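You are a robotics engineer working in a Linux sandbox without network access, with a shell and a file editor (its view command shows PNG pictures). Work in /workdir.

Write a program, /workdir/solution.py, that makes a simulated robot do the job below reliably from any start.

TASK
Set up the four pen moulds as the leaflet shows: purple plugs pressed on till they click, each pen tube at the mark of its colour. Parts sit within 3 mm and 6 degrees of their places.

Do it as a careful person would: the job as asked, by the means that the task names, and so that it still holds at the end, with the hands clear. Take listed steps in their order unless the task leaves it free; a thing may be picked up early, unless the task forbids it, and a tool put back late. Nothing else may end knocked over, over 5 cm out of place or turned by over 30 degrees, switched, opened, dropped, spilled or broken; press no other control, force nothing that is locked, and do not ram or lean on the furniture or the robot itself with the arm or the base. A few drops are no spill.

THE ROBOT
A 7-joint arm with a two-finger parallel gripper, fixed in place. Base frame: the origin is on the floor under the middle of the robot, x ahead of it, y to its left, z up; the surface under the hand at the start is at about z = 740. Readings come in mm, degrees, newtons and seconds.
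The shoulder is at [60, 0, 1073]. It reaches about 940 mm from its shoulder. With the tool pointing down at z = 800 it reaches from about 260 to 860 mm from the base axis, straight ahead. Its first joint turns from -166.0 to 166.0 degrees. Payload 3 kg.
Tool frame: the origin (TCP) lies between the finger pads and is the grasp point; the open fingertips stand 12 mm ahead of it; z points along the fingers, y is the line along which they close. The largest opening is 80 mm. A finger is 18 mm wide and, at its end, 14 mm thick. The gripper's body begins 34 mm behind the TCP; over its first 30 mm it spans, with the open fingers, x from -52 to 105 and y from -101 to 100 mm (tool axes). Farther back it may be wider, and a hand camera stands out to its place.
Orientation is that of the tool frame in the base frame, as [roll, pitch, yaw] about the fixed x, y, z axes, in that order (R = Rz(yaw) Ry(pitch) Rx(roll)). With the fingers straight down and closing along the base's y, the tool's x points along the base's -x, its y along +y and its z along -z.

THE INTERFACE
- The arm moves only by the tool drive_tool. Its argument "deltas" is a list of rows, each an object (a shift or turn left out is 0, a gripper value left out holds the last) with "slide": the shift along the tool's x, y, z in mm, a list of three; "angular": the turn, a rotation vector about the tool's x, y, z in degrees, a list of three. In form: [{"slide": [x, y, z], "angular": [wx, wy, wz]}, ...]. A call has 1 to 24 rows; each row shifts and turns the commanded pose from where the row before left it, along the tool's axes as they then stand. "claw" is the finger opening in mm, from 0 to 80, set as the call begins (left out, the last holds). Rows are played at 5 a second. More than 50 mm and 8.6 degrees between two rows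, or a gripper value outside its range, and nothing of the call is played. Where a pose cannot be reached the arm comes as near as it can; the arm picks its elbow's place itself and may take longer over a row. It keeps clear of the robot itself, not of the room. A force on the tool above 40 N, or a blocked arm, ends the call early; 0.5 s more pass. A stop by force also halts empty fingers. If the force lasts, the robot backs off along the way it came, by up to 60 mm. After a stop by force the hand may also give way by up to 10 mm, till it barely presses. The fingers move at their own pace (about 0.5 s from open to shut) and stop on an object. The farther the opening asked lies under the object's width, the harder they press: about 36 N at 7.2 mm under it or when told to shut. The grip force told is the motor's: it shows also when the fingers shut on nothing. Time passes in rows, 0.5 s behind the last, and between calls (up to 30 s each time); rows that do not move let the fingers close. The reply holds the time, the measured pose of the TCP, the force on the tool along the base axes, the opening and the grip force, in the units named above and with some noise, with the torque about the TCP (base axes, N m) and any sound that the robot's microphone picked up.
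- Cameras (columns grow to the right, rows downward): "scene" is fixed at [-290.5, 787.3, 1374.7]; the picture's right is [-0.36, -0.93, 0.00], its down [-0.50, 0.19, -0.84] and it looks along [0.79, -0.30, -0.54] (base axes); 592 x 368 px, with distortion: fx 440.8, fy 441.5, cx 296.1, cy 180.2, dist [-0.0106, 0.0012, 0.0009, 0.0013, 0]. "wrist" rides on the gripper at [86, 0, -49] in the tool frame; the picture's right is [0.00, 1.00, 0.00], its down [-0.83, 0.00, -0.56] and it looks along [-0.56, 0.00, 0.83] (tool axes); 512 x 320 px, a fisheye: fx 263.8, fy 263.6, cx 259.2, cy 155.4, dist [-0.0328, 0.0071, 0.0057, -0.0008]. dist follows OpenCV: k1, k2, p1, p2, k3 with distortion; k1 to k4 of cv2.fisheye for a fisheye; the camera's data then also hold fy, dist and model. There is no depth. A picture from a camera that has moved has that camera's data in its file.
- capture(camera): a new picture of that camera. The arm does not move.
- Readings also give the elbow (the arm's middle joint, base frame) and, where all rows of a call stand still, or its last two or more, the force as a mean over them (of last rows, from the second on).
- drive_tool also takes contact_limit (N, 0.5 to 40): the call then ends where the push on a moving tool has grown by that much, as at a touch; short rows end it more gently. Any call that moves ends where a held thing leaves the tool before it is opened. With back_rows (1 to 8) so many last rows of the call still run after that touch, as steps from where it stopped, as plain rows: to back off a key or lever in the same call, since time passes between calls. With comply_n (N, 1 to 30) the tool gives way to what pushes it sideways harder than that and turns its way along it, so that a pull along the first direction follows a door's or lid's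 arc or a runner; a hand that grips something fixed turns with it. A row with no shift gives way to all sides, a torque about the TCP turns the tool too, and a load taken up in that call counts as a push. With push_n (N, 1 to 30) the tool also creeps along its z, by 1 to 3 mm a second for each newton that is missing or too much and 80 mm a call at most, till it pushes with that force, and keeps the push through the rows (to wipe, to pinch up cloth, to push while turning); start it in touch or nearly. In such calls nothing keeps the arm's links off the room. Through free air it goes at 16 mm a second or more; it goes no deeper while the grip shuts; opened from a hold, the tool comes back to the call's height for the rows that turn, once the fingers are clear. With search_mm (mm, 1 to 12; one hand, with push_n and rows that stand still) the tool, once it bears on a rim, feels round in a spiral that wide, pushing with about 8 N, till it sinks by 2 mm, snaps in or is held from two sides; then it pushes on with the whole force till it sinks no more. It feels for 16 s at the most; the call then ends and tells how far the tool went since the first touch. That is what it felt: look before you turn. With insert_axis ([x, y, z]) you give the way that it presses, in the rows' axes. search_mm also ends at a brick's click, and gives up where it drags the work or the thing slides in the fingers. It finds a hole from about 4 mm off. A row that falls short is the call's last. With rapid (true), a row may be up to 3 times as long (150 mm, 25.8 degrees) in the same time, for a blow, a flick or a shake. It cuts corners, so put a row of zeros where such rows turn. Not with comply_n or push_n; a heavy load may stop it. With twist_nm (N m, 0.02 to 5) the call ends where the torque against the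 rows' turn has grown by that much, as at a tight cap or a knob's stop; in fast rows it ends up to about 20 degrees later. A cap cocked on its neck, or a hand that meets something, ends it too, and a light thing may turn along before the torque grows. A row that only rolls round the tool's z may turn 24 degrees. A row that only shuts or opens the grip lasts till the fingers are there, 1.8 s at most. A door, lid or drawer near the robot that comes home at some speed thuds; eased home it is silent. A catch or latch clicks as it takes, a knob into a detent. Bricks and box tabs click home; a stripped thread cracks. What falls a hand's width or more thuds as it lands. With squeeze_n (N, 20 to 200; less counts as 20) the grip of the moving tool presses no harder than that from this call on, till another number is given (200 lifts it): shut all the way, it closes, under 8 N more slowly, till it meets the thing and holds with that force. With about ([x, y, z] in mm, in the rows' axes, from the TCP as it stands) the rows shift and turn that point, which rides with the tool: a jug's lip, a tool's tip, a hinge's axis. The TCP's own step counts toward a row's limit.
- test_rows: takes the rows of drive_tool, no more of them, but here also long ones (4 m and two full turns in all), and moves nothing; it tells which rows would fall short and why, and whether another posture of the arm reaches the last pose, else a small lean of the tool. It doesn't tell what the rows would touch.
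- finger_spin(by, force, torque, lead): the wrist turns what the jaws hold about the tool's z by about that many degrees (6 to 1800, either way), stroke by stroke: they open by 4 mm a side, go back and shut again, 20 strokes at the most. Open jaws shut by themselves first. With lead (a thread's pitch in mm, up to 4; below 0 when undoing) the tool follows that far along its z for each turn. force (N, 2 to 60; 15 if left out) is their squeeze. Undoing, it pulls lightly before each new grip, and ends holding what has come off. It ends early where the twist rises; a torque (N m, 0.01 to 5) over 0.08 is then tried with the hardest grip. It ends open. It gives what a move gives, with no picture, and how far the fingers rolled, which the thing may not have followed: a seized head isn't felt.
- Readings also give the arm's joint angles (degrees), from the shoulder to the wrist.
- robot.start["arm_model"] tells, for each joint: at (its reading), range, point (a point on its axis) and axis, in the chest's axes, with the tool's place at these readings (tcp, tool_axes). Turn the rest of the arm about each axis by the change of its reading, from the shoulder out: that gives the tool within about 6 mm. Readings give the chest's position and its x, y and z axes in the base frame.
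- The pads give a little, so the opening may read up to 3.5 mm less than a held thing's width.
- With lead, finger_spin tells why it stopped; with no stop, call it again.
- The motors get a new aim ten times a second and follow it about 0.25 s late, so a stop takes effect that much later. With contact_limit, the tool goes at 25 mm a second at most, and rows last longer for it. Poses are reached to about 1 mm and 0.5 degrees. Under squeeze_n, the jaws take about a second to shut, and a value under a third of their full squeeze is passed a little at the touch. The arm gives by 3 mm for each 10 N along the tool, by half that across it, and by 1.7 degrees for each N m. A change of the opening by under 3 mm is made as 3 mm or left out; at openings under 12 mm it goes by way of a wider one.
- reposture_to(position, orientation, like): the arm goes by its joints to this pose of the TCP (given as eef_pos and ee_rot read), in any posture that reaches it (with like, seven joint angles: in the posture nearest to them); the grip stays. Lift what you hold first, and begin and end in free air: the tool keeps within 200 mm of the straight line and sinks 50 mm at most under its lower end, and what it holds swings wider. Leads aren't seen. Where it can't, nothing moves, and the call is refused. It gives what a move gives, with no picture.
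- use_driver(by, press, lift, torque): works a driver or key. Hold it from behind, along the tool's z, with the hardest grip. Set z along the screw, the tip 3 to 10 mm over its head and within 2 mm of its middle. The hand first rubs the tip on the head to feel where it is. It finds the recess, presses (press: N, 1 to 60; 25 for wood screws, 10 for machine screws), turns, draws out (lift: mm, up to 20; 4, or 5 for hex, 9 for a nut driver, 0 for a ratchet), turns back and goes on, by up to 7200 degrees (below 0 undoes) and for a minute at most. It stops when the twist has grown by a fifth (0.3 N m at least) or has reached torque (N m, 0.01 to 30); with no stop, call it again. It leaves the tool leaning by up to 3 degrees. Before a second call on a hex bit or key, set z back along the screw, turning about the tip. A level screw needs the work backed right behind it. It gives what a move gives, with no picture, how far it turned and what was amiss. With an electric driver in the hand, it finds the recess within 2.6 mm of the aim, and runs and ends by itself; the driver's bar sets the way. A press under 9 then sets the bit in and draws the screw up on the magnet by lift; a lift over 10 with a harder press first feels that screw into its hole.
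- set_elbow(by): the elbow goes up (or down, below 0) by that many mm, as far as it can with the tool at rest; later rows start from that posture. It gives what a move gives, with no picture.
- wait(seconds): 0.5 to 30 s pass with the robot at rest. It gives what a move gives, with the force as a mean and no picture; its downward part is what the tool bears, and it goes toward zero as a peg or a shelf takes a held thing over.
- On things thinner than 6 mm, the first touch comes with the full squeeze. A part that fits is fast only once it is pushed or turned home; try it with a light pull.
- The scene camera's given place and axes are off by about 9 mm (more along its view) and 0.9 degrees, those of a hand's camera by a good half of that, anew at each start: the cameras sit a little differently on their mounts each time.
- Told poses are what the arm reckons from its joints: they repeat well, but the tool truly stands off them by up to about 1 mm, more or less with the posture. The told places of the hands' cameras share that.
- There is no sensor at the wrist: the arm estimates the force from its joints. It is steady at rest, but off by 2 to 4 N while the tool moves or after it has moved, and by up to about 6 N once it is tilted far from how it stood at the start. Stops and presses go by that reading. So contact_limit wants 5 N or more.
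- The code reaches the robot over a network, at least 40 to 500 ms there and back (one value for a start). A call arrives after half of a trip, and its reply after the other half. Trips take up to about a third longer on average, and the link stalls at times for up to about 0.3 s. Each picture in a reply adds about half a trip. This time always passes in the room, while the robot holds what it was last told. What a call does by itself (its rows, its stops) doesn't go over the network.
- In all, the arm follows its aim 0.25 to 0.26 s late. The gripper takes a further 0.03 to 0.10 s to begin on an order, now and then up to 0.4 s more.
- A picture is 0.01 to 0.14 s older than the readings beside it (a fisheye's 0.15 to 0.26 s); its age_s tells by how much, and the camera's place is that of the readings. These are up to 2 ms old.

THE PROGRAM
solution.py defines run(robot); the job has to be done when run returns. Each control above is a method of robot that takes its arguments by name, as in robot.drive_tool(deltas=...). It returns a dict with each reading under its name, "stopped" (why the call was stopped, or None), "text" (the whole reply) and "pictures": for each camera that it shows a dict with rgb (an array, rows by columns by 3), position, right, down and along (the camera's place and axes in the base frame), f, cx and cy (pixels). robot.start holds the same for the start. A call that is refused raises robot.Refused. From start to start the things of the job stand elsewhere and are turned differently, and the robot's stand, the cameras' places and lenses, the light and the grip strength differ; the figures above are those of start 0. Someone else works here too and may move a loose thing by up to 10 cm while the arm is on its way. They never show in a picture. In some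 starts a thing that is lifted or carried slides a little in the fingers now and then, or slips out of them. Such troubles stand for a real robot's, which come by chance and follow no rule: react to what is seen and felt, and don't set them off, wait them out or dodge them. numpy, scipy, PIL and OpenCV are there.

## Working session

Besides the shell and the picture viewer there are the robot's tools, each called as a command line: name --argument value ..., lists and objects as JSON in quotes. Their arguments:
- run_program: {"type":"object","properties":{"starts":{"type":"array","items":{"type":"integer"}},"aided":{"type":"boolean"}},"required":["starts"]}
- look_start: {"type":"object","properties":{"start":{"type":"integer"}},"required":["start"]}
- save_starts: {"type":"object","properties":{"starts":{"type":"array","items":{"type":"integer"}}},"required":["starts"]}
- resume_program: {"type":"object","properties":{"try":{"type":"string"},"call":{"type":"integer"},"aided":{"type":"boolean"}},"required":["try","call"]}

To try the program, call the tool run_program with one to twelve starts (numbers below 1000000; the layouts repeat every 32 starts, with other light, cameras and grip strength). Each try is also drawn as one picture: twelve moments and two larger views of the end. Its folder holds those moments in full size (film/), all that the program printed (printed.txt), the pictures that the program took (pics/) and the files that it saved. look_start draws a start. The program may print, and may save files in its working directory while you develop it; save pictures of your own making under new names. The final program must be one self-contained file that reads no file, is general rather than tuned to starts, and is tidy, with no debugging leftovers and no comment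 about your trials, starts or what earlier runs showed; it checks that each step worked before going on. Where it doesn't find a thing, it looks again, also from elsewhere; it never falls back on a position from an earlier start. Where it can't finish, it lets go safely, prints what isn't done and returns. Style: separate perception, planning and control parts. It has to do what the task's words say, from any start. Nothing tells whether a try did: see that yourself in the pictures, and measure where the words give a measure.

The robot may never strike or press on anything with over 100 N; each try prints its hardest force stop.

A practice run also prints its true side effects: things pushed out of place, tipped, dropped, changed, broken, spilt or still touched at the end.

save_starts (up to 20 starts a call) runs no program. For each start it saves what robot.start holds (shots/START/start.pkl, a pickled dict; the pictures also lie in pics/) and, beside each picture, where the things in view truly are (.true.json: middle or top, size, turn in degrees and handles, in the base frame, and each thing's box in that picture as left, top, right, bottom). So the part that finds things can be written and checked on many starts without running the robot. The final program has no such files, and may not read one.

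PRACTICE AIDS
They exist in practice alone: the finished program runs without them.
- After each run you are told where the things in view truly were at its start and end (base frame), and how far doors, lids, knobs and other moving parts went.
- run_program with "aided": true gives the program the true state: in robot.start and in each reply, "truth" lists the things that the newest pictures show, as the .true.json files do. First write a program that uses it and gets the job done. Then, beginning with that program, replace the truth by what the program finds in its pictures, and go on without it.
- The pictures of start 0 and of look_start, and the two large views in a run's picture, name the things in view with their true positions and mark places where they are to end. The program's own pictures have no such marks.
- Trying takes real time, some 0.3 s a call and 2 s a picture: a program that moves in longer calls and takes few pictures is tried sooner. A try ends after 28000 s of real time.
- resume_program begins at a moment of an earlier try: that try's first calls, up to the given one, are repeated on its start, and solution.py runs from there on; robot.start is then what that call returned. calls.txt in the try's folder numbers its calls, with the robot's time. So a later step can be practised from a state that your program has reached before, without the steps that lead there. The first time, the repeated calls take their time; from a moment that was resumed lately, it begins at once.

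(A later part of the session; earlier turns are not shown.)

```bash
cd /workdir; ls; wc -l src/*.py
```

```text
base_lib.py
build.py
cal.pkl
d_collect.py
dbg.py
dev.py
ed.py
geo.py
lg.sh
matf.py
mats.pkl
mont.py
p1.py
p2.py
pics
resume.py
runs
shots
solution.py
src
start0
t1.py
t10.py
t11.py
t12.py
t13.py
t14.py
t15.py
t16.py
t17.py
t18.py
t19.py
t2.py
t20.py
t21.py
t22.py
t23.py
t24.py
t25.py
t26.py
t27.py
t28.py
t29.py
t3.py
t30.py
t31.py
t32.py
t33.py
t34.py
t35.py
t36.py
t37.py
t38.py
t39.py
t4.py
t40.py
t41.py
t42.py
t43.py
t5.py
t6.py
t7.py
t8.py
t9.py
tab.py
v
x1.py
x2.py
x3.py
x5.py
   102 src/a_geometry.py
   184 src/b_view.py
   114 src/c_shapes.py
    64 src/d1_fit.py
   146 src/d2_ground.py
   397 src/d3_parts.py
    48 src/d4_seat.py
    76 src/e_kin.py
    94 src/f_room.py
   436 src/g_plan.py
   166 src/h_arm.py
   123 src/i_look.py
   194 src/j_hand.py
   114 src/k_job.py
  2258 total
```

```bash
cd /workdir; cat src/a_geometry.py src/b_view.py src/c_shapes.py
```

```text
"""Assemble four pen moulds: plugs, tubes, stoppers and sleeves, in the leaflet's order.

Lengths are in mm, in the robot's base frame. The file has five parts: geometry, perception, planning,
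control and the job itself.
"""
import contextlib
import functools
import itertools
from dataclasses import dataclass, field

import cv2
import numpy as np
from scipy import ndimage, optimize, spatial
from scipy.spatial.transform import Rotation

# ======================================================================================================
# Geometry
# ======================================================================================================

UP = np.array([0.0, 0.0, 1.0])


def unit(v):
    v = np.asarray(v, float)
    return v / (np.linalg.norm(v, axis=-1, keepdims=True) + 1e-12)


def turn(rotvec_deg):
    return Rotation.from_rotvec(np.radians(rotvec_deg)).as_matrix()


def rotvec_of(matrix):
    return np.degrees(Rotation.from_matrix(matrix).as_rotvec())


def angle_between(a, b):
    return float(np.degrees(np.arccos(np.clip(unit(a) @ unit(b), -1, 1))))


def frame_along(axis):
    """A rotation whose z is `axis`: the shortest turn from upright."""
    x, y, z = unit(axis)
    if z < -0.9999:
        return np.diag([1.0, -1.0, -1.0])
    k = 1 / (1 + z)
    return np.array([[1 - k * x * x, -k * x * y, x], [-k * x * y, 1 - k * y * y, y], [-x, -y, z]])


def hand_axes(heading, lean=0.0):
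    """Tool axes with the fingers down, the camera looking toward `heading`, the fingers leaning that way."""
    return turn([0, 0, heading]) @ turn([0, -lean, 0]) @ np.diag([-1.0, 1.0, -1.0])


@dataclass
class Pose:
    p: np.ndarray
    R: np.ndarray

    def to_world(self, local):
        return np.asarray(local) @ self.R.T + self.p

    def to_local(self, world):
        return (np.asarray(world) - self.p) @ self.R

    def shifted(self, delta):
        return Pose(self.p + delta, self.R)

    def nudged(self, x):
        """Shifted by x[:3] and turned by x[3:6] (degrees), both in its own axes."""
        return Pose(self.p + self.R @ x[:3], self.R @ turn(x[3:6]))

    def toward(self, other, share):
        return Pose(self.p + share * (other.p - self.p), self.R @ turn(share * rotvec_of(self.R.T @ other.R)))

    def laid_on(self, other):
        """Moved to the other's place, and turned the shortest way till its z lies along the other's."""
        return Pose(other.p, self.R @ frame_along(other.axis @ self.R))

    def apart(self, other):
        """The distance and the angle to another pose."""
        return np.linalg.norm(other.p - self.p), np.linalg.norm(rotvec_of(self.R.T @ other.R))

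    def near(self, other, distance, angle):
        return bool((np.array(self.apart(other)) < (distance, angle)).all())

    def inverse(self):
        return Pose(-self.p @ self.R, self.R.T)

    def __matmul__(self, other):
        return Pose(self.to_world(other.p), self.R @ other.R)

    @property
    def axis(self):
        return self.R[:, 2]

    @property
    def heading(self):
        return float(np.degrees(np.arctan2(self.R[1, 0], self.R[0, 0])))


def box_corners(low, high):
    return np.array(list(itertools.product(*zip(low, high))), float)


# ======================================================================================================
# Perception: cameras and edge fitting
# ======================================================================================================

@dataclass
class Calibration:
    """What all pictures of one camera share: the correction of its told place, and its colour cast."""
    mount: np.ndarray = field(default_factory=lambda: np.zeros(6))
    white: np.ndarray = field(default_factory=lambda: np.ones(3))


class View:
    """One picture with its camera."""

    def __init__(self, picture, calibration, tool=None, gap=None):
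        axes = np.array([picture["right"], picture["down"], picture["along"]], float).T
        self.told = Pose(np.array(picture["position"], float), Rotation.from_matrix(axes).as_matrix())
        self.calibration, self.tool, self.gap = calibration, tool, gap
        self.focal = np.array([picture["f"], picture.get("fy", picture["f"])], float)
        self.middle = np.array([picture["cx"], picture["cy"]], float)
        self.dist = list(picture.get("dist", [])) + [0.0] * 5
        self.fisheye = picture.get("model") == "fisheye"
        self.rgb = cv2.GaussianBlur(np.asarray(picture["rgb"], np.float32), (0, 0), 0.6)
        self.recalibrate()

    def recalibrate(self):
        self.camera = self.told.nudged(self.calibration.mount)
        self.clear = self._clear_pixels(self.gap)
        self.cache = {}

    def chroma(self):
        """The logarithms of red over green and of blue over green."""
        logs = np.log(self.rgb / self.calibration.white + 4).astype(np.float32)
        return logs[..., 0] - logs[..., 1], logs[..., 2] - logs[..., 1]

    def trust(self, points):
        """The weight of this picture's evidence about points: full from near by, fading with distance."""
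        if not self.fisheye:
            return np.ones(np.shape(points)[:-1])
        return 1 / (1 + (((points - self.camera.p) ** 2).sum(-1) / 340 ** 2) ** 3)

    def project(self, points, camera=None):
        q = (camera or self.camera).to_local(points)
        d = self.dist
        if self.fisheye:
            r = np.hypot(q[..., 0], q[..., 1]) + 1e-9
            t = np.minimum(np.arctan2(r, q[..., 2]), 1.5)
            t2 = t * t
            xy = q[..., :2] * (t * (1 + t2 * (d[0] + t2 * (d[1] + t2 * (d[2] + t2 * d[3])))) / r)[..., None]
        else:
            a, b = (np.clip(q[..., i] / np.maximum(q[..., 2], 1e-3), -1.5, 1.5) for i in (0, 1))
            r2 = a * a + b * b
            k = 1 + r2 * (d[0] + r2 * (d[1] + r2 * d[4]))
            xy = np.stack([a * k + 2 * d[2] * a * b + d[3] * (r2 + 2 * a * a),
                           b * k + 2 * d[3] * a * b + d[2] * (r2 + 2 * b * b)], -1)
        return xy * self.focal + self.middle

    def sample(self, image, pixels):
        """Bilinear values of `image` at pixels of any array shape; zero outside."""
        flat = np.asarray(pixels, np.float32).reshape(-1, 2)
        count = len(flat)
        width = 1024 if count > 1024 else max(count, 1)
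        padded = np.zeros((max(-(-count // width), 1) * width, 2), np.float32)
        padded[:count] = flat
        values = cv2.remap(image, padded.reshape(-1, width, 2), None, cv2.INTER_LINEAR)
        return values.reshape((-1,) + image.shape[2:])[:count].reshape(pixels.shape[:-1] + image.shape[2:])

    def sees(self, points):
        return self.sample(self.clear, self.project(points)) > 0.99

    def rays(self):
        """The direction, in the base frame, in which each pixel of the hand's camera looks."""
        rows, cols = np.mgrid[:self.clear.shape[0], :self.clear.shape[1]]
        xy = (np.dstack([cols, rows]) - self.middle) / self.focal
        angles = np.linspace(0, 1.45, 200)
        radii = self.project(np.c_[np.sin(angles), 0 * angles, np.cos(angles)], Pose(np.zeros(3), np.eye(3)))
        t = np.interp(np.linalg.norm(xy, axis=2), (radii[:, 0] - self.middle[0]) / self.focal[0], angles)
        return np.dstack([unit(xy) * np.sin(t)[..., None], np.cos(t)]) @ self.camera.R.T

    def hide(self, mask):
        """Leave pixels out of all that follows."""
        self.clear = self.clear * ~mask
        self.cache = {}

    def covered_by(self, rays, pose, low, high):
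        """The pixels that show a box."""
        eye, local = pose.to_local(self.camera.p), rays @ pose.R + 1e-9
        ends = (np.array(low) - eye) / local, (np.array(high) - eye) / local
        return np.maximum(np.minimum(*ends).max(2), 0) < np.maximum(*ends).min(2)

    def scale_at(self, point):
        """Pixels per mm at a point."""
        return self.focal[0] / np.linalg.norm(point - self.camera.p)

    def _clear_pixels(self, gap):
        """1 where the picture shows the room: not its rim, not the fingers."""
        height, width = self.rgb.shape[:2]
        clear = np.zeros((height, width), np.float32)
        clear[3:-3, 3:-3] = 1
        if self.fisheye:
            rows, cols = np.mgrid[:height, :width]
            clear[np.hypot(cols - self.middle[0], rows - self.middle[1]) > 1.03 * self.focal[0]] = 0
        if gap is not None:
            spare = 1.5 if self.calibration.mount.any() else 6.0
            for side, (inner, outer, back, front) in itertools.product((-1, 1), ((0, 14, -12, 12), (5, 27, -40, -8))):
                corners = box_corners((-10 - spare, gap / 2 + inner - spare, back),
                                      (10 + spare, gap / 2 + outer + spare, front + spare)) * (1, side, 1)
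                hull = cv2.convexHull(self.project(self.tool.to_world(corners)).astype(np.int32))
                cv2.fillConvexPoly(clear, hull, 0)
        return clear


OPPONENT = np.array([[0.58, 0.58, 0.58], [1.0, -1.0, 0.0], [0.58, 0.58, -1.16]], np.float32).T


def find_edges(view, pixels, normals, reach, smooth=0):
    """The offset along each normal to the strongest colour step nearby, and that step's contrast."""
    steps = np.arange(-reach - 2, reach + 2.01, 0.5)
    strips = view.sample(view.rgb, pixels[:, None] + steps[:, None] * normals[:, None])
    if smooth:
        strips = ndimage.uniform_filter1d(strips, smooth, axis=0, mode="nearest")
    slope = np.linalg.norm(ndimage.gaussian_filter1d(strips @ OPPONENT, 1.2, axis=1, order=1), axis=2) * 2
    peak = np.zeros_like(slope)
    crest = (slope[:, 4:-4] >= slope[:, 3:-5]) & (slope[:, 4:-4] > slope[:, 5:-3])
    peak[:, 4:-4] = slope[:, 4:-4] * crest
    best = (np.sqrt(peak) * np.exp(-0.5 * (steps / (0.8 * reach)) ** 2)).argmax(1).clip(1, len(steps) - 2)
    rows = np.arange(len(pixels))
    a, b, c = slope[rows, best - 1], slope[rows, best], slope[rows, best + 1]
    offset = steps[best] + 0.25 * np.clip((a - c) / (a - 2 * b + c - 1e-6), -2, 2)
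    return offset, peak[rows, best] / (strips.mean((1, 2)) + 25)


@dataclass
class Fit:
    x: np.ndarray
    support: float
    count: int
    spread: np.ndarray


def fit_edges(contour, views, sigmas, reaches, camera_of=None, contrast=0.03, smooth=0):
    """Find the parameters that lay a model's contour on the pictures' edges.

    contour(x, view, full) gives points, tangents and, if `full`, which of them can be seen. `sigmas` is
    the prior on x around zero, `reaches` the search distances in pixels, coarse to fine.
    """
    sigmas = np.asarray(sigmas, float)
    x, free = np.zeros(len(sigmas)), np.flatnonzero(sigmas > 0)
    camera_of = camera_of or (lambda x, view: view.camera)
    fit = Fit(x, 0.0, 0, sigmas)
    for reach in reaches:
        slopes, offsets, weights = [], [], []
        for view in views:
            points, tangents, seen = contour(x, view, True)
            camera = camera_of(x, view)
            pixels = view.project(points, camera)
            seen = seen & (view.sample(view.clear, pixels) > 0.99)
            if seen.sum() < 5:
                continue
            pixels = pixels[seen]
            along = unit(view.project(points[seen] + 0.2 * tangents[seen], camera) - pixels)
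            normals = along[:, ::-1] * (1, -1)
            offset, strength = find_edges(view, pixels, normals, reach, smooth)
            moved = [x + 0.02 * np.eye(len(x))[i] for i in free]
            slopes.append(np.stack([((view.project(contour(y, view, False)[0][seen], camera_of(y, view)) - pixels)
                                     * normals).sum(1) / 0.02 for y in moved], 1))
            offsets.append(offset)
            weights.append(strength ** 2 / (strength ** 2 + contrast ** 2))
        if not slopes:
            return fit
        slopes, offsets, weights = np.vstack(slopes), np.concatenate(offsets), np.concatenate(weights)
        step, scale = np.zeros(len(free)), max(0.35 * reach, 0.5)
        for _ in range(8):
            robust = weights / (1 + ((offsets - slopes @ step) / scale) ** 2) ** 2
            normal = slopes.T @ (slopes * robust[:, None]) + np.diag(sigmas[free] ** -2)
            step = np.linalg.solve(normal, slopes.T @ (robust * offsets) - x[free] / sigmas[free] ** 2)
        x, spread = x.copy(), np.zeros(len(x))
        x[free] += step
        spread[free] = np.sqrt(np.diag(np.linalg.inv(normal)))
        close = np.abs(offsets - slopes @ step) < 0.9
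        fit = Fit(x, float((weights * close).mean()), len(offsets), spread)
    return fit


# ======================================================================================================
# Perception: what the things look like
# ======================================================================================================

class Shape:
    """A turned part. `profile` lists (radius, height) from the foot up; the origin is at half height."""

    def __init__(self, profile, bore=0.0, clear=False):
        self.radii, heights = np.array(profile, float).T
        self.length = heights[-1]
        self.heights = heights - self.length / 2
        self.half = self.length / 2
        self.radius = self.radii.max()
        self.bore, self.clear = bore, clear
        around = np.radians(np.arange(0, 360, 45) + 22.5)
        rims = list(zip(self.radii, self.heights))
        rims += [(self.radius_at(z), z) for z in np.arange(8 - self.half, self.half, 8)]
        self.feelers = np.array([(r * np.cos(a), r * np.sin(a), z) for r, z in rims for a in around - around[0]])
        self.probes = np.array([((self.radius_at(z) - 1.5) * np.cos(a), (self.radius_at(z) - 1.5) * np.sin(a), z)
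                                for z in np.linspace(-0.9, 0.9, 4) * self.half for a in around])

    def radius_at(self, z):
        return np.interp(z, self.heights + np.arange(len(self.heights)) * 1e-6, self.radii, left=-1, right=-1)

    def contour(self, pose, eye, full=True, spacing=1.6):
        """Points and tangents of the edges seen from `eye`; with `full`, also which of them show."""
        cx, cy, cz = pose.to_local(eye)
        bearing, away = np.arctan2(cy, cx), np.hypot(cx, cy) + 1e-6
        points, tangents, always = [], [], []
        rims = [(r, z, self.clear) for r, z in zip(self.radii, self.heights)]
        rims += [(self.bore, z, self.clear or z * cz > 0) for z in (-self.half, self.half) if self.bore]
        for r, z, shown in rims:
            a = bearing + np.linspace(0, 2 * np.pi, int(2 * np.pi * r / spacing), endpoint=False)
            points.append(np.stack([r * np.cos(a), r * np.sin(a), np.full_like(a, z)], 1))
            tangents.append(np.stack([-np.sin(a), np.cos(a), 0 * a], 1))
            always.append(np.full(len(a), shown))
        for i, side in itertools.product(np.flatnonzero(np.diff(self.heights) > 1), (-1, 1)):
            rise = self.heights[i + 1] - self.heights[i]
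            slope = (self.radii[i + 1] - self.radii[i]) / rise
            up = np.linspace(0, rise, int(rise / spacing) + 2)[1:-1]
            a = bearing + side * np.arccos(np.clip((self.radii[i] + slope * (cz - self.heights[i])) / away, -1, 1))
            r = self.radii[i] + slope * up
            points.append(np.stack([r * np.cos(a), r * np.sin(a), self.heights[i] + up], 1))
            tangents.append(np.tile([slope * np.cos(a), slope * np.sin(a), 1], (len(up), 1)))
            always.append(np.full(len(up), self.clear))
        points, seen = np.vstack(points), np.concatenate(always)
        if full and not self.clear:
            reach = np.geomspace(0.7, max(self.length, 2 * self.radius), 16)
            rays = points[:, None] + np.r_[-reach, reach][:, None] * unit(points - (cx, cy, cz))[:, None]
            seen |= ~self.holds(rays, -0.08).any(1)
        return pose.to_world(points), np.vstack(tangents) @ pose.R.T, seen

    def holds(self, local, margin=0.0):
        z = local[..., 2]
        radius = self.radius_at(np.clip(z, -self.half + 1e-3, self.half - 1e-3))
        return (np.abs(z) < self.half + margin) & (np.hypot(local[..., 0], local[..., 1]) < radius + margin)

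    def surface(self, spacing=3.0):
        """Points all over the outside."""
        rings = [(self.radius_at(z), z) for z in np.arange(-self.half + 0.01, self.half, spacing)]
        rings += list(zip(self.radii, self.heights))
        rings += [(r, self.heights[end]) for end in (0, -1) for r in np.arange(0.1, self.radii[end], spacing)]
        return np.array([(r * np.cos(a), r * np.sin(a), z) for r, z in rings
                         for a in np.linspace(0, 2 * np.pi, int(2 * np.pi * r / spacing) + 1, endpoint=False)])


SHAPES = {
    "plug": Shape([(17, 0), (17, 11.5), (12, 11.5), (12, 18), (10.5, 20), (5.2, 20), (5.2, 30.5), (3.6, 34)]),
    "tube": Shape([(7.5, 0), (7.5, 60)], bore=5.5),
    "stopper": Shape([(3.2, 0), (5.2, 4.3), (5.2, 11.8), (7.5, 11.8), (7.5, 25)]),
    "sleeve": Shape([(14.8, 0), (14.8, 80)], bore=12.4, clear=True),
}
PIN = Shape([(4.5, 0), (4.5, 6.5), (3.3, 8)])
STOPPER_HEAD = Shape([(7.5, 0), (7.5, 13.2)])
ORDER = ("plug", "tube", "stopper", "sleeve")
SEAT = {"plug": 0.0, "tube": 20.0, "stopper": 68.5, "sleeve": 11.4}     # of the foot, above the base's top
ENTRY = {"plug": 8.0, "tube": 14.0, "stopper": 11.8, "sleeve": 82.5}    # how far it slides down to that seat
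COLOURS = ("red", "yellow", "green", "blue")

# The base, about the middle of its top face, with the red mark toward -x.
BASE_HALF = np.array([130.0, 45.0])
BASE_HEIGHT = 22.0
STATION_X = np.array([-93.0, -31.0, 31.0, 93.0])
MARK_Y, MARK_HALF, PIN_Y = -35.3, np.array([20.0, 9.0]), 8.1

TABLE_HEIGHT = 740.0

# The fingers, in the tool's frame.
FINGERTIP, PAD_MIDDLE, PAD_BACK, FINGER_HALF = 12.0, 4.0, -5.0, 9.0

# The work board, about the middle of its top face, with x across it and away from the robot.
BOARD_HALF = np.array([100.0, 420.0])
BOARD_HEIGHT = FIXTURE_HEIGHT = 12.0
ELBOW_ROOM = 175.0      # how far past the board's ends the arm may go
WORK_AREA = ((-320, -580), (260, 620))


def rectangle_edges(middle, half, counts, sunk=0.6):
    """Points and tangents round a level rectangle, whose softened edges show a little below its face."""
    points, tangents = [], []
    for axis, side in itertools.product((0, 1), (-1, 1)):
        edge = np.full((counts[axis], 3), -sunk)
        edge[:, axis] = middle[axis] + np.linspace(-1, 1, counts[axis]) * (half[axis] - 3)
        edge[:, 1 - axis] = middle[1 - axis] + side * half[1 - axis]
        points.append(edge)
        tangents.append(np.tile(np.eye(3)[axis], (len(edge), 1)))
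    return np.vstack(points), np.vstack(tangents)


BASE_EDGES = [np.vstack(lines) for lines in zip(
    rectangle_edges((0, 0), BASE_HALF - 0.6, (12, 8)),
    *(rectangle_edges((x, MARK_Y), MARK_HALF, (8, 6)) for x in STATION_X))]
```

```bash
cd /workdir; cat src/d1_fit.py src/d2_ground.py src/d4_seat.py
```

```text
# ======================================================================================================
# Perception: exact poses
# ======================================================================================================

def fit_part(shape, pose, views, sigmas=(3, 3, 3, 5, 5), reaches=(4, 3, 2, 1.5)):
    """Refine a part's pose on the pictures' edges. `sigmas` are in its own axes: shifts, then tilts."""
    def contour(x, view, full):
        return shape.contour(pose.nudged(np.r_[x, 0]), view.camera.p, full)

    fit = fit_edges(contour, views, sigmas, reaches, contrast=0.015 if shape.clear else 0.03,
                    smooth=5 if shape.clear else 0)
    return pose.nudged(np.r_[fit.x, 0]), fit


def fit_base(base, views, sigmas=(4, 4, 2, 2, 2, 3), reaches=(6, 4, 3, 2, 2), calibrate=False):
    """Refine the base's pose on its marks and rim; with `calibrate`, the camera's mount along with it."""
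    def contour(x, view, full):
        pose = base.nudged(x[:6])
        return pose.to_world(BASE_EDGES[0]), BASE_EDGES[1] @ pose.R.T, np.ones(len(BASE_EDGES[0]), bool)

    def camera_of(x, view):
        return view.told.nudged(view.calibration.mount + x[6:]) if calibrate else view.camera

    fit = fit_edges(contour, views, list(sigmas) + [5, 5, 8, 1, 1, 1] * calibrate, reaches, camera_of)
    return base.nudged(fit.x[:6]), fit


def fit_held(shape, held, view, squash):
    """Refine where a part sits in the hand; `held` is its pose in the tool's frame, `squash` the share of its
    width that the fingers leave it."""
    eye = view.tool.to_local(view.camera.p)

    def contour(x, view, full):
        points, tangents, seen = shape.contour(held.nudged(np.r_[x[:3], 0, x[3], 0]), eye, full, 1.2)
        scale = (1, squash + x[4] / 10, 1)
        return view.tool.to_world(points * scale), (tangents * scale) @ view.tool.R.T, seen

    fit = fit_edges(contour, [view], (1.5, 0.3, 3, 3, 0.6), (8, 5, 3, 2), contrast=0.015 if shape.clear else 0.03,
                    smooth=5 if shape.clear else 0)
    return held.nudged(np.r_[fit.x[:3], 0, fit.x[3], 0]), fit


def slide_in_hand(shape, held, view, squash):
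    """How far a held part has slid toward its foot; None if it has swung round or is not to be seen."""
    pose, fit = fit_held(shape, held, view, squash)
    support = fit.support + (0.08 if shape.clear else 0.04)
    for slide in np.arange(3, 31, 3) if support < 0.85 else ():
        other, fit = fit_held(shape, held.shifted(-slide * held.axis), view, squash)
        if slide < 0.7 * shape.half + 6 and fit.count > 20 and fit.support > support:
            pose, support = other, fit.support
    ends = np.outer((-shape.half, shape.half), UP)
    sight = unit(held.to_world(ends) - view.tool.to_local(view.camera.p))

    def as_seen(shifts):
        """One picture tells little about depth."""
        return (shifts - 0.8 * sight * (shifts * sight).sum(1, keepdims=True))[:, ::2].ravel()

    moved, per_mm = as_seen(pose.to_world(ends) - held.to_world(ends)), as_seen(np.tile(-held.axis, (2, 1)))
    slide = moved @ per_mm / (per_mm @ per_mm + 0.1)
    if support < (0.45 if shape.clear else 0.55) or np.linalg.norm(moved - slide * per_mm) > 2.5:
        return None
    return slide if abs(slide) > 2.5 else 0.0


# ======================================================================================================
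# Perception: the board and the base
# ======================================================================================================

def ramp(x, start, end):
    return np.clip((x - start) / (end - start), 0, 1).astype(np.float32)


class Grid:
    """A level raster in the axes of `frame`; rows run along its x, columns along its y."""

    def __init__(self, frame, low, high, cell):
        self.frame, self.low, self.cell = frame, np.array(low, float), cell
        self.xy = np.dstack(np.meshgrid(*(np.arange(a, b, cell) for a, b in zip(low, high)), indexing="ij"))
        self.shape = self.xy.shape[:2]

    def points(self, z=0.0):
        return self.frame.to_world(np.dstack([self.xy, np.full(self.shape, z)]))

    def index(self, points):
        cells = np.rint((self.frame.to_local(points)[..., :2] - self.low) / self.cell).astype(int)
        return cells[..., 0].clip(0, self.shape[0] - 1), cells[..., 1].clip(0, self.shape[1] - 1)

    def gather(self, views, image_of, z=0.0):
        """What the pictures show at height z, near views counting most, and how well each cell is seen."""
        points, total, weight = self.points(z), 0.0, 0.0
        for view in views:
            pixels, image = view.project(points), np.atleast_3d(image_of(view))
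            share = (view.sample(view.clear, pixels) * view.trust(points))[..., None]
            total, weight = total + share * np.atleast_3d(view.sample(image, pixels)), weight + share
        return (total / (weight + 0.02)).astype(np.float32), weight[..., 0].astype(np.float32)


def paints(view):
    """How much each pixel has the colour of a mark or tube (one layer a colour) and of a plug."""
    if "paints" not in view.cache:
        red, blue = view.chroma()
        view.cache["paints"] = np.dstack([
            ramp(red, 0.45, 0.8) * ramp(red + 0.8 * blue, 0.2, 0.5),
            ramp(blue, -0.55, -0.85) * ramp(red + 0.5 * blue, 0.2, 0.0) * ramp(red, -0.15, 0.0),
            ramp(red, -0.25, -0.5) * ramp(blue, 0.0, -0.2),
            ramp(blue - red, 0.45, 0.75) * ramp(red, 0.0, -0.15) * ramp(blue, 0.1, 0.3),
            ramp(red, 0.03, 0.11) * ramp(blue, 0.12, 0.25)])
    return view.cache["paints"]


def find_board(views, height):
    """The dark work board's rough pose: the best place for a dark, cool rectangle on the table."""
    def darkness(view):
        value = np.log((view.rgb[..., 0] + 6) / (view.rgb[..., 2] + 6)) + 0.5 * np.log(view.rgb.mean(2) + 6)
        return np.clip(2 * (np.percentile(value[view.clear > 0], 60) - value), -0.5, 1).astype(np.float32)

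    def box(image, margin):
        size = tuple(int(2 * (half + margin) / grid.cell) | 1 for half in BOARD_HALF[::-1])
        return cv2.boxFilter(image, -1, size, normalize=False, borderType=cv2.BORDER_CONSTANT)

    grid = Grid(Pose(height * UP, np.eye(3)), (-1200, -1200), (1201, 1201), 6.0)
    dark, seen = grid.gather(views, darkness)
    seen = (seen > 0.05).astype(np.float32)
    x, y = grid.xy[..., 0], grid.xy[..., 1]
    best = (-np.inf, None)
    for heading in np.arange(-90, 90, 1.5):
        spin = cv2.getRotationMatrix2D(((grid.shape[0] - 1) / 2,) * 2, -heading, 1)
        value, count = (cv2.warpAffine(image, spin, grid.shape) for image in (dark[..., 0] * seen, seen))
        inner, area = box(value, 0), box(count, 0)
        score = inner / (area + 100) - (box(value, 50) - inner) / (box(count, 50) - area + 100)
        score *= np.minimum(area * grid.cell ** 2 / (2.8 * BOARD_HALF.prod()), 1)
        score[(x < 300) | (x > 950) | (np.abs(y) > 500)] = -np.inf
        cell = np.unravel_index(score.argmax(), score.shape)
        if score[cell] > best[0]:
            best = (score[cell], Pose(height * UP, turn(heading * UP)).nudged(np.r_[grid.xy[cell], np.zeros(4)]))
    return best[1]


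def fit_board(board, views, sigmas=(8, 8, 2, 0, 0, 1.5), reaches=(14, 10, 6, 3, 2, 2)):
    points, tangents = rectangle_edges((0, 0), BOARD_HALF - 0.4, (12, 40), 0.9)
    outward = unit(points * (1 - tangents) * (1, 1, 0))

    def contour(x, view, full):
        side_shows = ((board.to_local(view.camera.p) - points) * outward).sum(1) > 0
        edge = board.nudged(x).to_world(points - np.outer(side_shows, UP) * BOARD_HEIGHT)
        return edge, tangents @ board.R.T, np.linalg.norm(edge - view.camera.p, axis=1) < 420

    fit = fit_edges(contour, views, sigmas, reaches, contrast=0.1)
    return board.nudged(fit.x), fit


def find_base(board, views):
    """The base's rough pose from the row of its four marks, or None."""
    grid = Grid(board, *WORK_AREA, 4.0)
    marks = cv2.blur(grid.gather(views, lambda view: paints(view)[..., :4], BASE_HEIGHT)[0], (5, 5))
    best = (0.12, None)
    for heading in np.arange(0, 360, 3.0):
        R = turn(heading * UP)
        shifts = np.c_[STATION_X, np.full(4, MARK_Y)] @ R[:2, :2].T / grid.cell
        found = np.array([cv2.warpAffine(marks[..., k], np.array([[1, 0, -dy], [0, 1, -dx]]), grid.shape[::-1])
                          for k, (dx, dy) in enumerate(shifts)])
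        score = (np.sort(found, 0)[:3] + 0.01).prod(0) ** (1 / 3)
        cell = np.unravel_index(score.argmax(), score.shape)
        if score[cell] > best[0]:
            best = (score[cell], board @ Pose(np.r_[grid.xy[cell], BASE_HEIGHT], R))
    return best[1]


def calibrate(base, views, side_views):
    """Correct the hand camera's mount and colour cast on the base's marks. Gives the base's pose and fit.

    `views` look straight at the base; `side_views`, which have it off their middle, tell the camera's roll.
    """
    calibration, marks = views[0].calibration, np.c_[STATION_X, np.full(4, MARK_Y), np.zeros(4)]
    sightings = []
    for view, k in itertools.product(views, range(4)):
        where = base.to_world(marks[k])
        _, _, stats, middles = cv2.connectedComponentsWithStats((paints(view)[..., k] > 0.4).astype(np.uint8))
        scale = view.scale_at(where)
        off = np.linalg.norm(middles - view.project(where), axis=1) / scale
        off[np.abs(np.log(stats[:, 4] / (3.2 * MARK_HALF.prod() * scale ** 2))) > 0.8] = np.inf
        if off.min() < 30:
            sightings.append((view, marks[k], middles[off.argmin()]))

    def misses(x):
        pose = base.nudged(x[:6])
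        return np.concatenate([x / (10, 10, 2, 2, 2, 4, 6, 6, 8, 1, 1, 1)] + [
            view.project(pose.to_world(mark), view.told.nudged(calibration.mount + x[6:])) - pixel
            for view, mark, pixel in sightings])

    x = optimize.least_squares(misses, np.zeros(12), loss="soft_l1").x
    calibration.mount += x[6:]
    base = base.nudged(x[:6])
    for chosen in (views, views + side_views):
        base, fit = fit_base(base, chosen, calibrate=True)
        calibration.mount += fit.x[6:]
    for view in views + side_views:
        view.recalibrate()
    calibration.white = white_of(base, views)
    return base, fit


def white_of(base, views):
    """The colour cast of the pictures, read from the base's white top."""
    points = base.to_world([(x, 32, 0) for x in range(-115, 116, 10)])
    colours = np.vstack([view.sample(view.rgb, view.project(points))[view.sees(points)] for view in views])
    colours = colours[colours.max(1) < 245]
    return np.median(colours / colours.mean(1, keepdims=True), 0) if len(colours) else np.ones(3)


# ======================================================================================================
# Perception: the moulds
# ======================================================================================================

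BASE_SUPPORT = 0.45
SEATED = 2.0        # how far above its seat a part may be seen


def showing(scene, kind, station):
    """The shape and pose of what shows of a mounted part."""
    seat = scene.seat(kind, station)
    if kind != "stopper":
        return SHAPES[kind], seat
    return STOPPER_HEAD, seat.shifted((SHAPES[kind].half - STOPPER_HEAD.half) * seat.axis)


def follow_base(scene, view):
    """Correct the base's place on the board by one picture. False if the picture does not show it there."""
    base, fit = fit_base(scene.base, [view], (1, 1, 0, 0, 0, 0.3), (5, 3, 2))
    if fit.count >= 30 and fit.support > BASE_SUPPORT:
        scene.move_base(base)
    return fit.count < 30 or fit.support > 0.3


def paint_share(views, shape, pose, layer):
    """How much of a part's middle shows in one of the paints."""
    points = pose.to_world(shape.probes * (0.7, 0.7, 1))
    values = np.concatenate([view.sample(paints(view), view.project(points))[view.sees(points), layer]
                             for view in views])
    return values.mean() if len(values) else 0.0


def height_over_seat(scene, views, part):
    """How far above its seat a mounted part stands; None if the pictures do not show it."""
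    shape, seat = showing(scene, part.kind, part.station)
    least, found = (0.52 if shape.clear else 0.65) + 0.1 * (len(views) == 1), []
    for height in (0, 4, 8):
        pose, fit = fit_part(shape, seat.shifted(height * seat.axis), views, (0.8, 0.8, 1, 1.2, 1.2), (3, 2, 1.5))
        score = fit.support
        if shape.clear:
            score += rim_score(scene, views, pose)
        elif part.kind != "stopper":
            score += 0.5 * paint_share(views, shape, pose, part.layer)
        if fit.count > 30 and score > least and (pose.p - seat.p) @ seat.axis > -2.5:
            found.append((score - 0.01 * height, (pose.p - seat.p) @ seat.axis))
    return max(found)[1] if found else None
```

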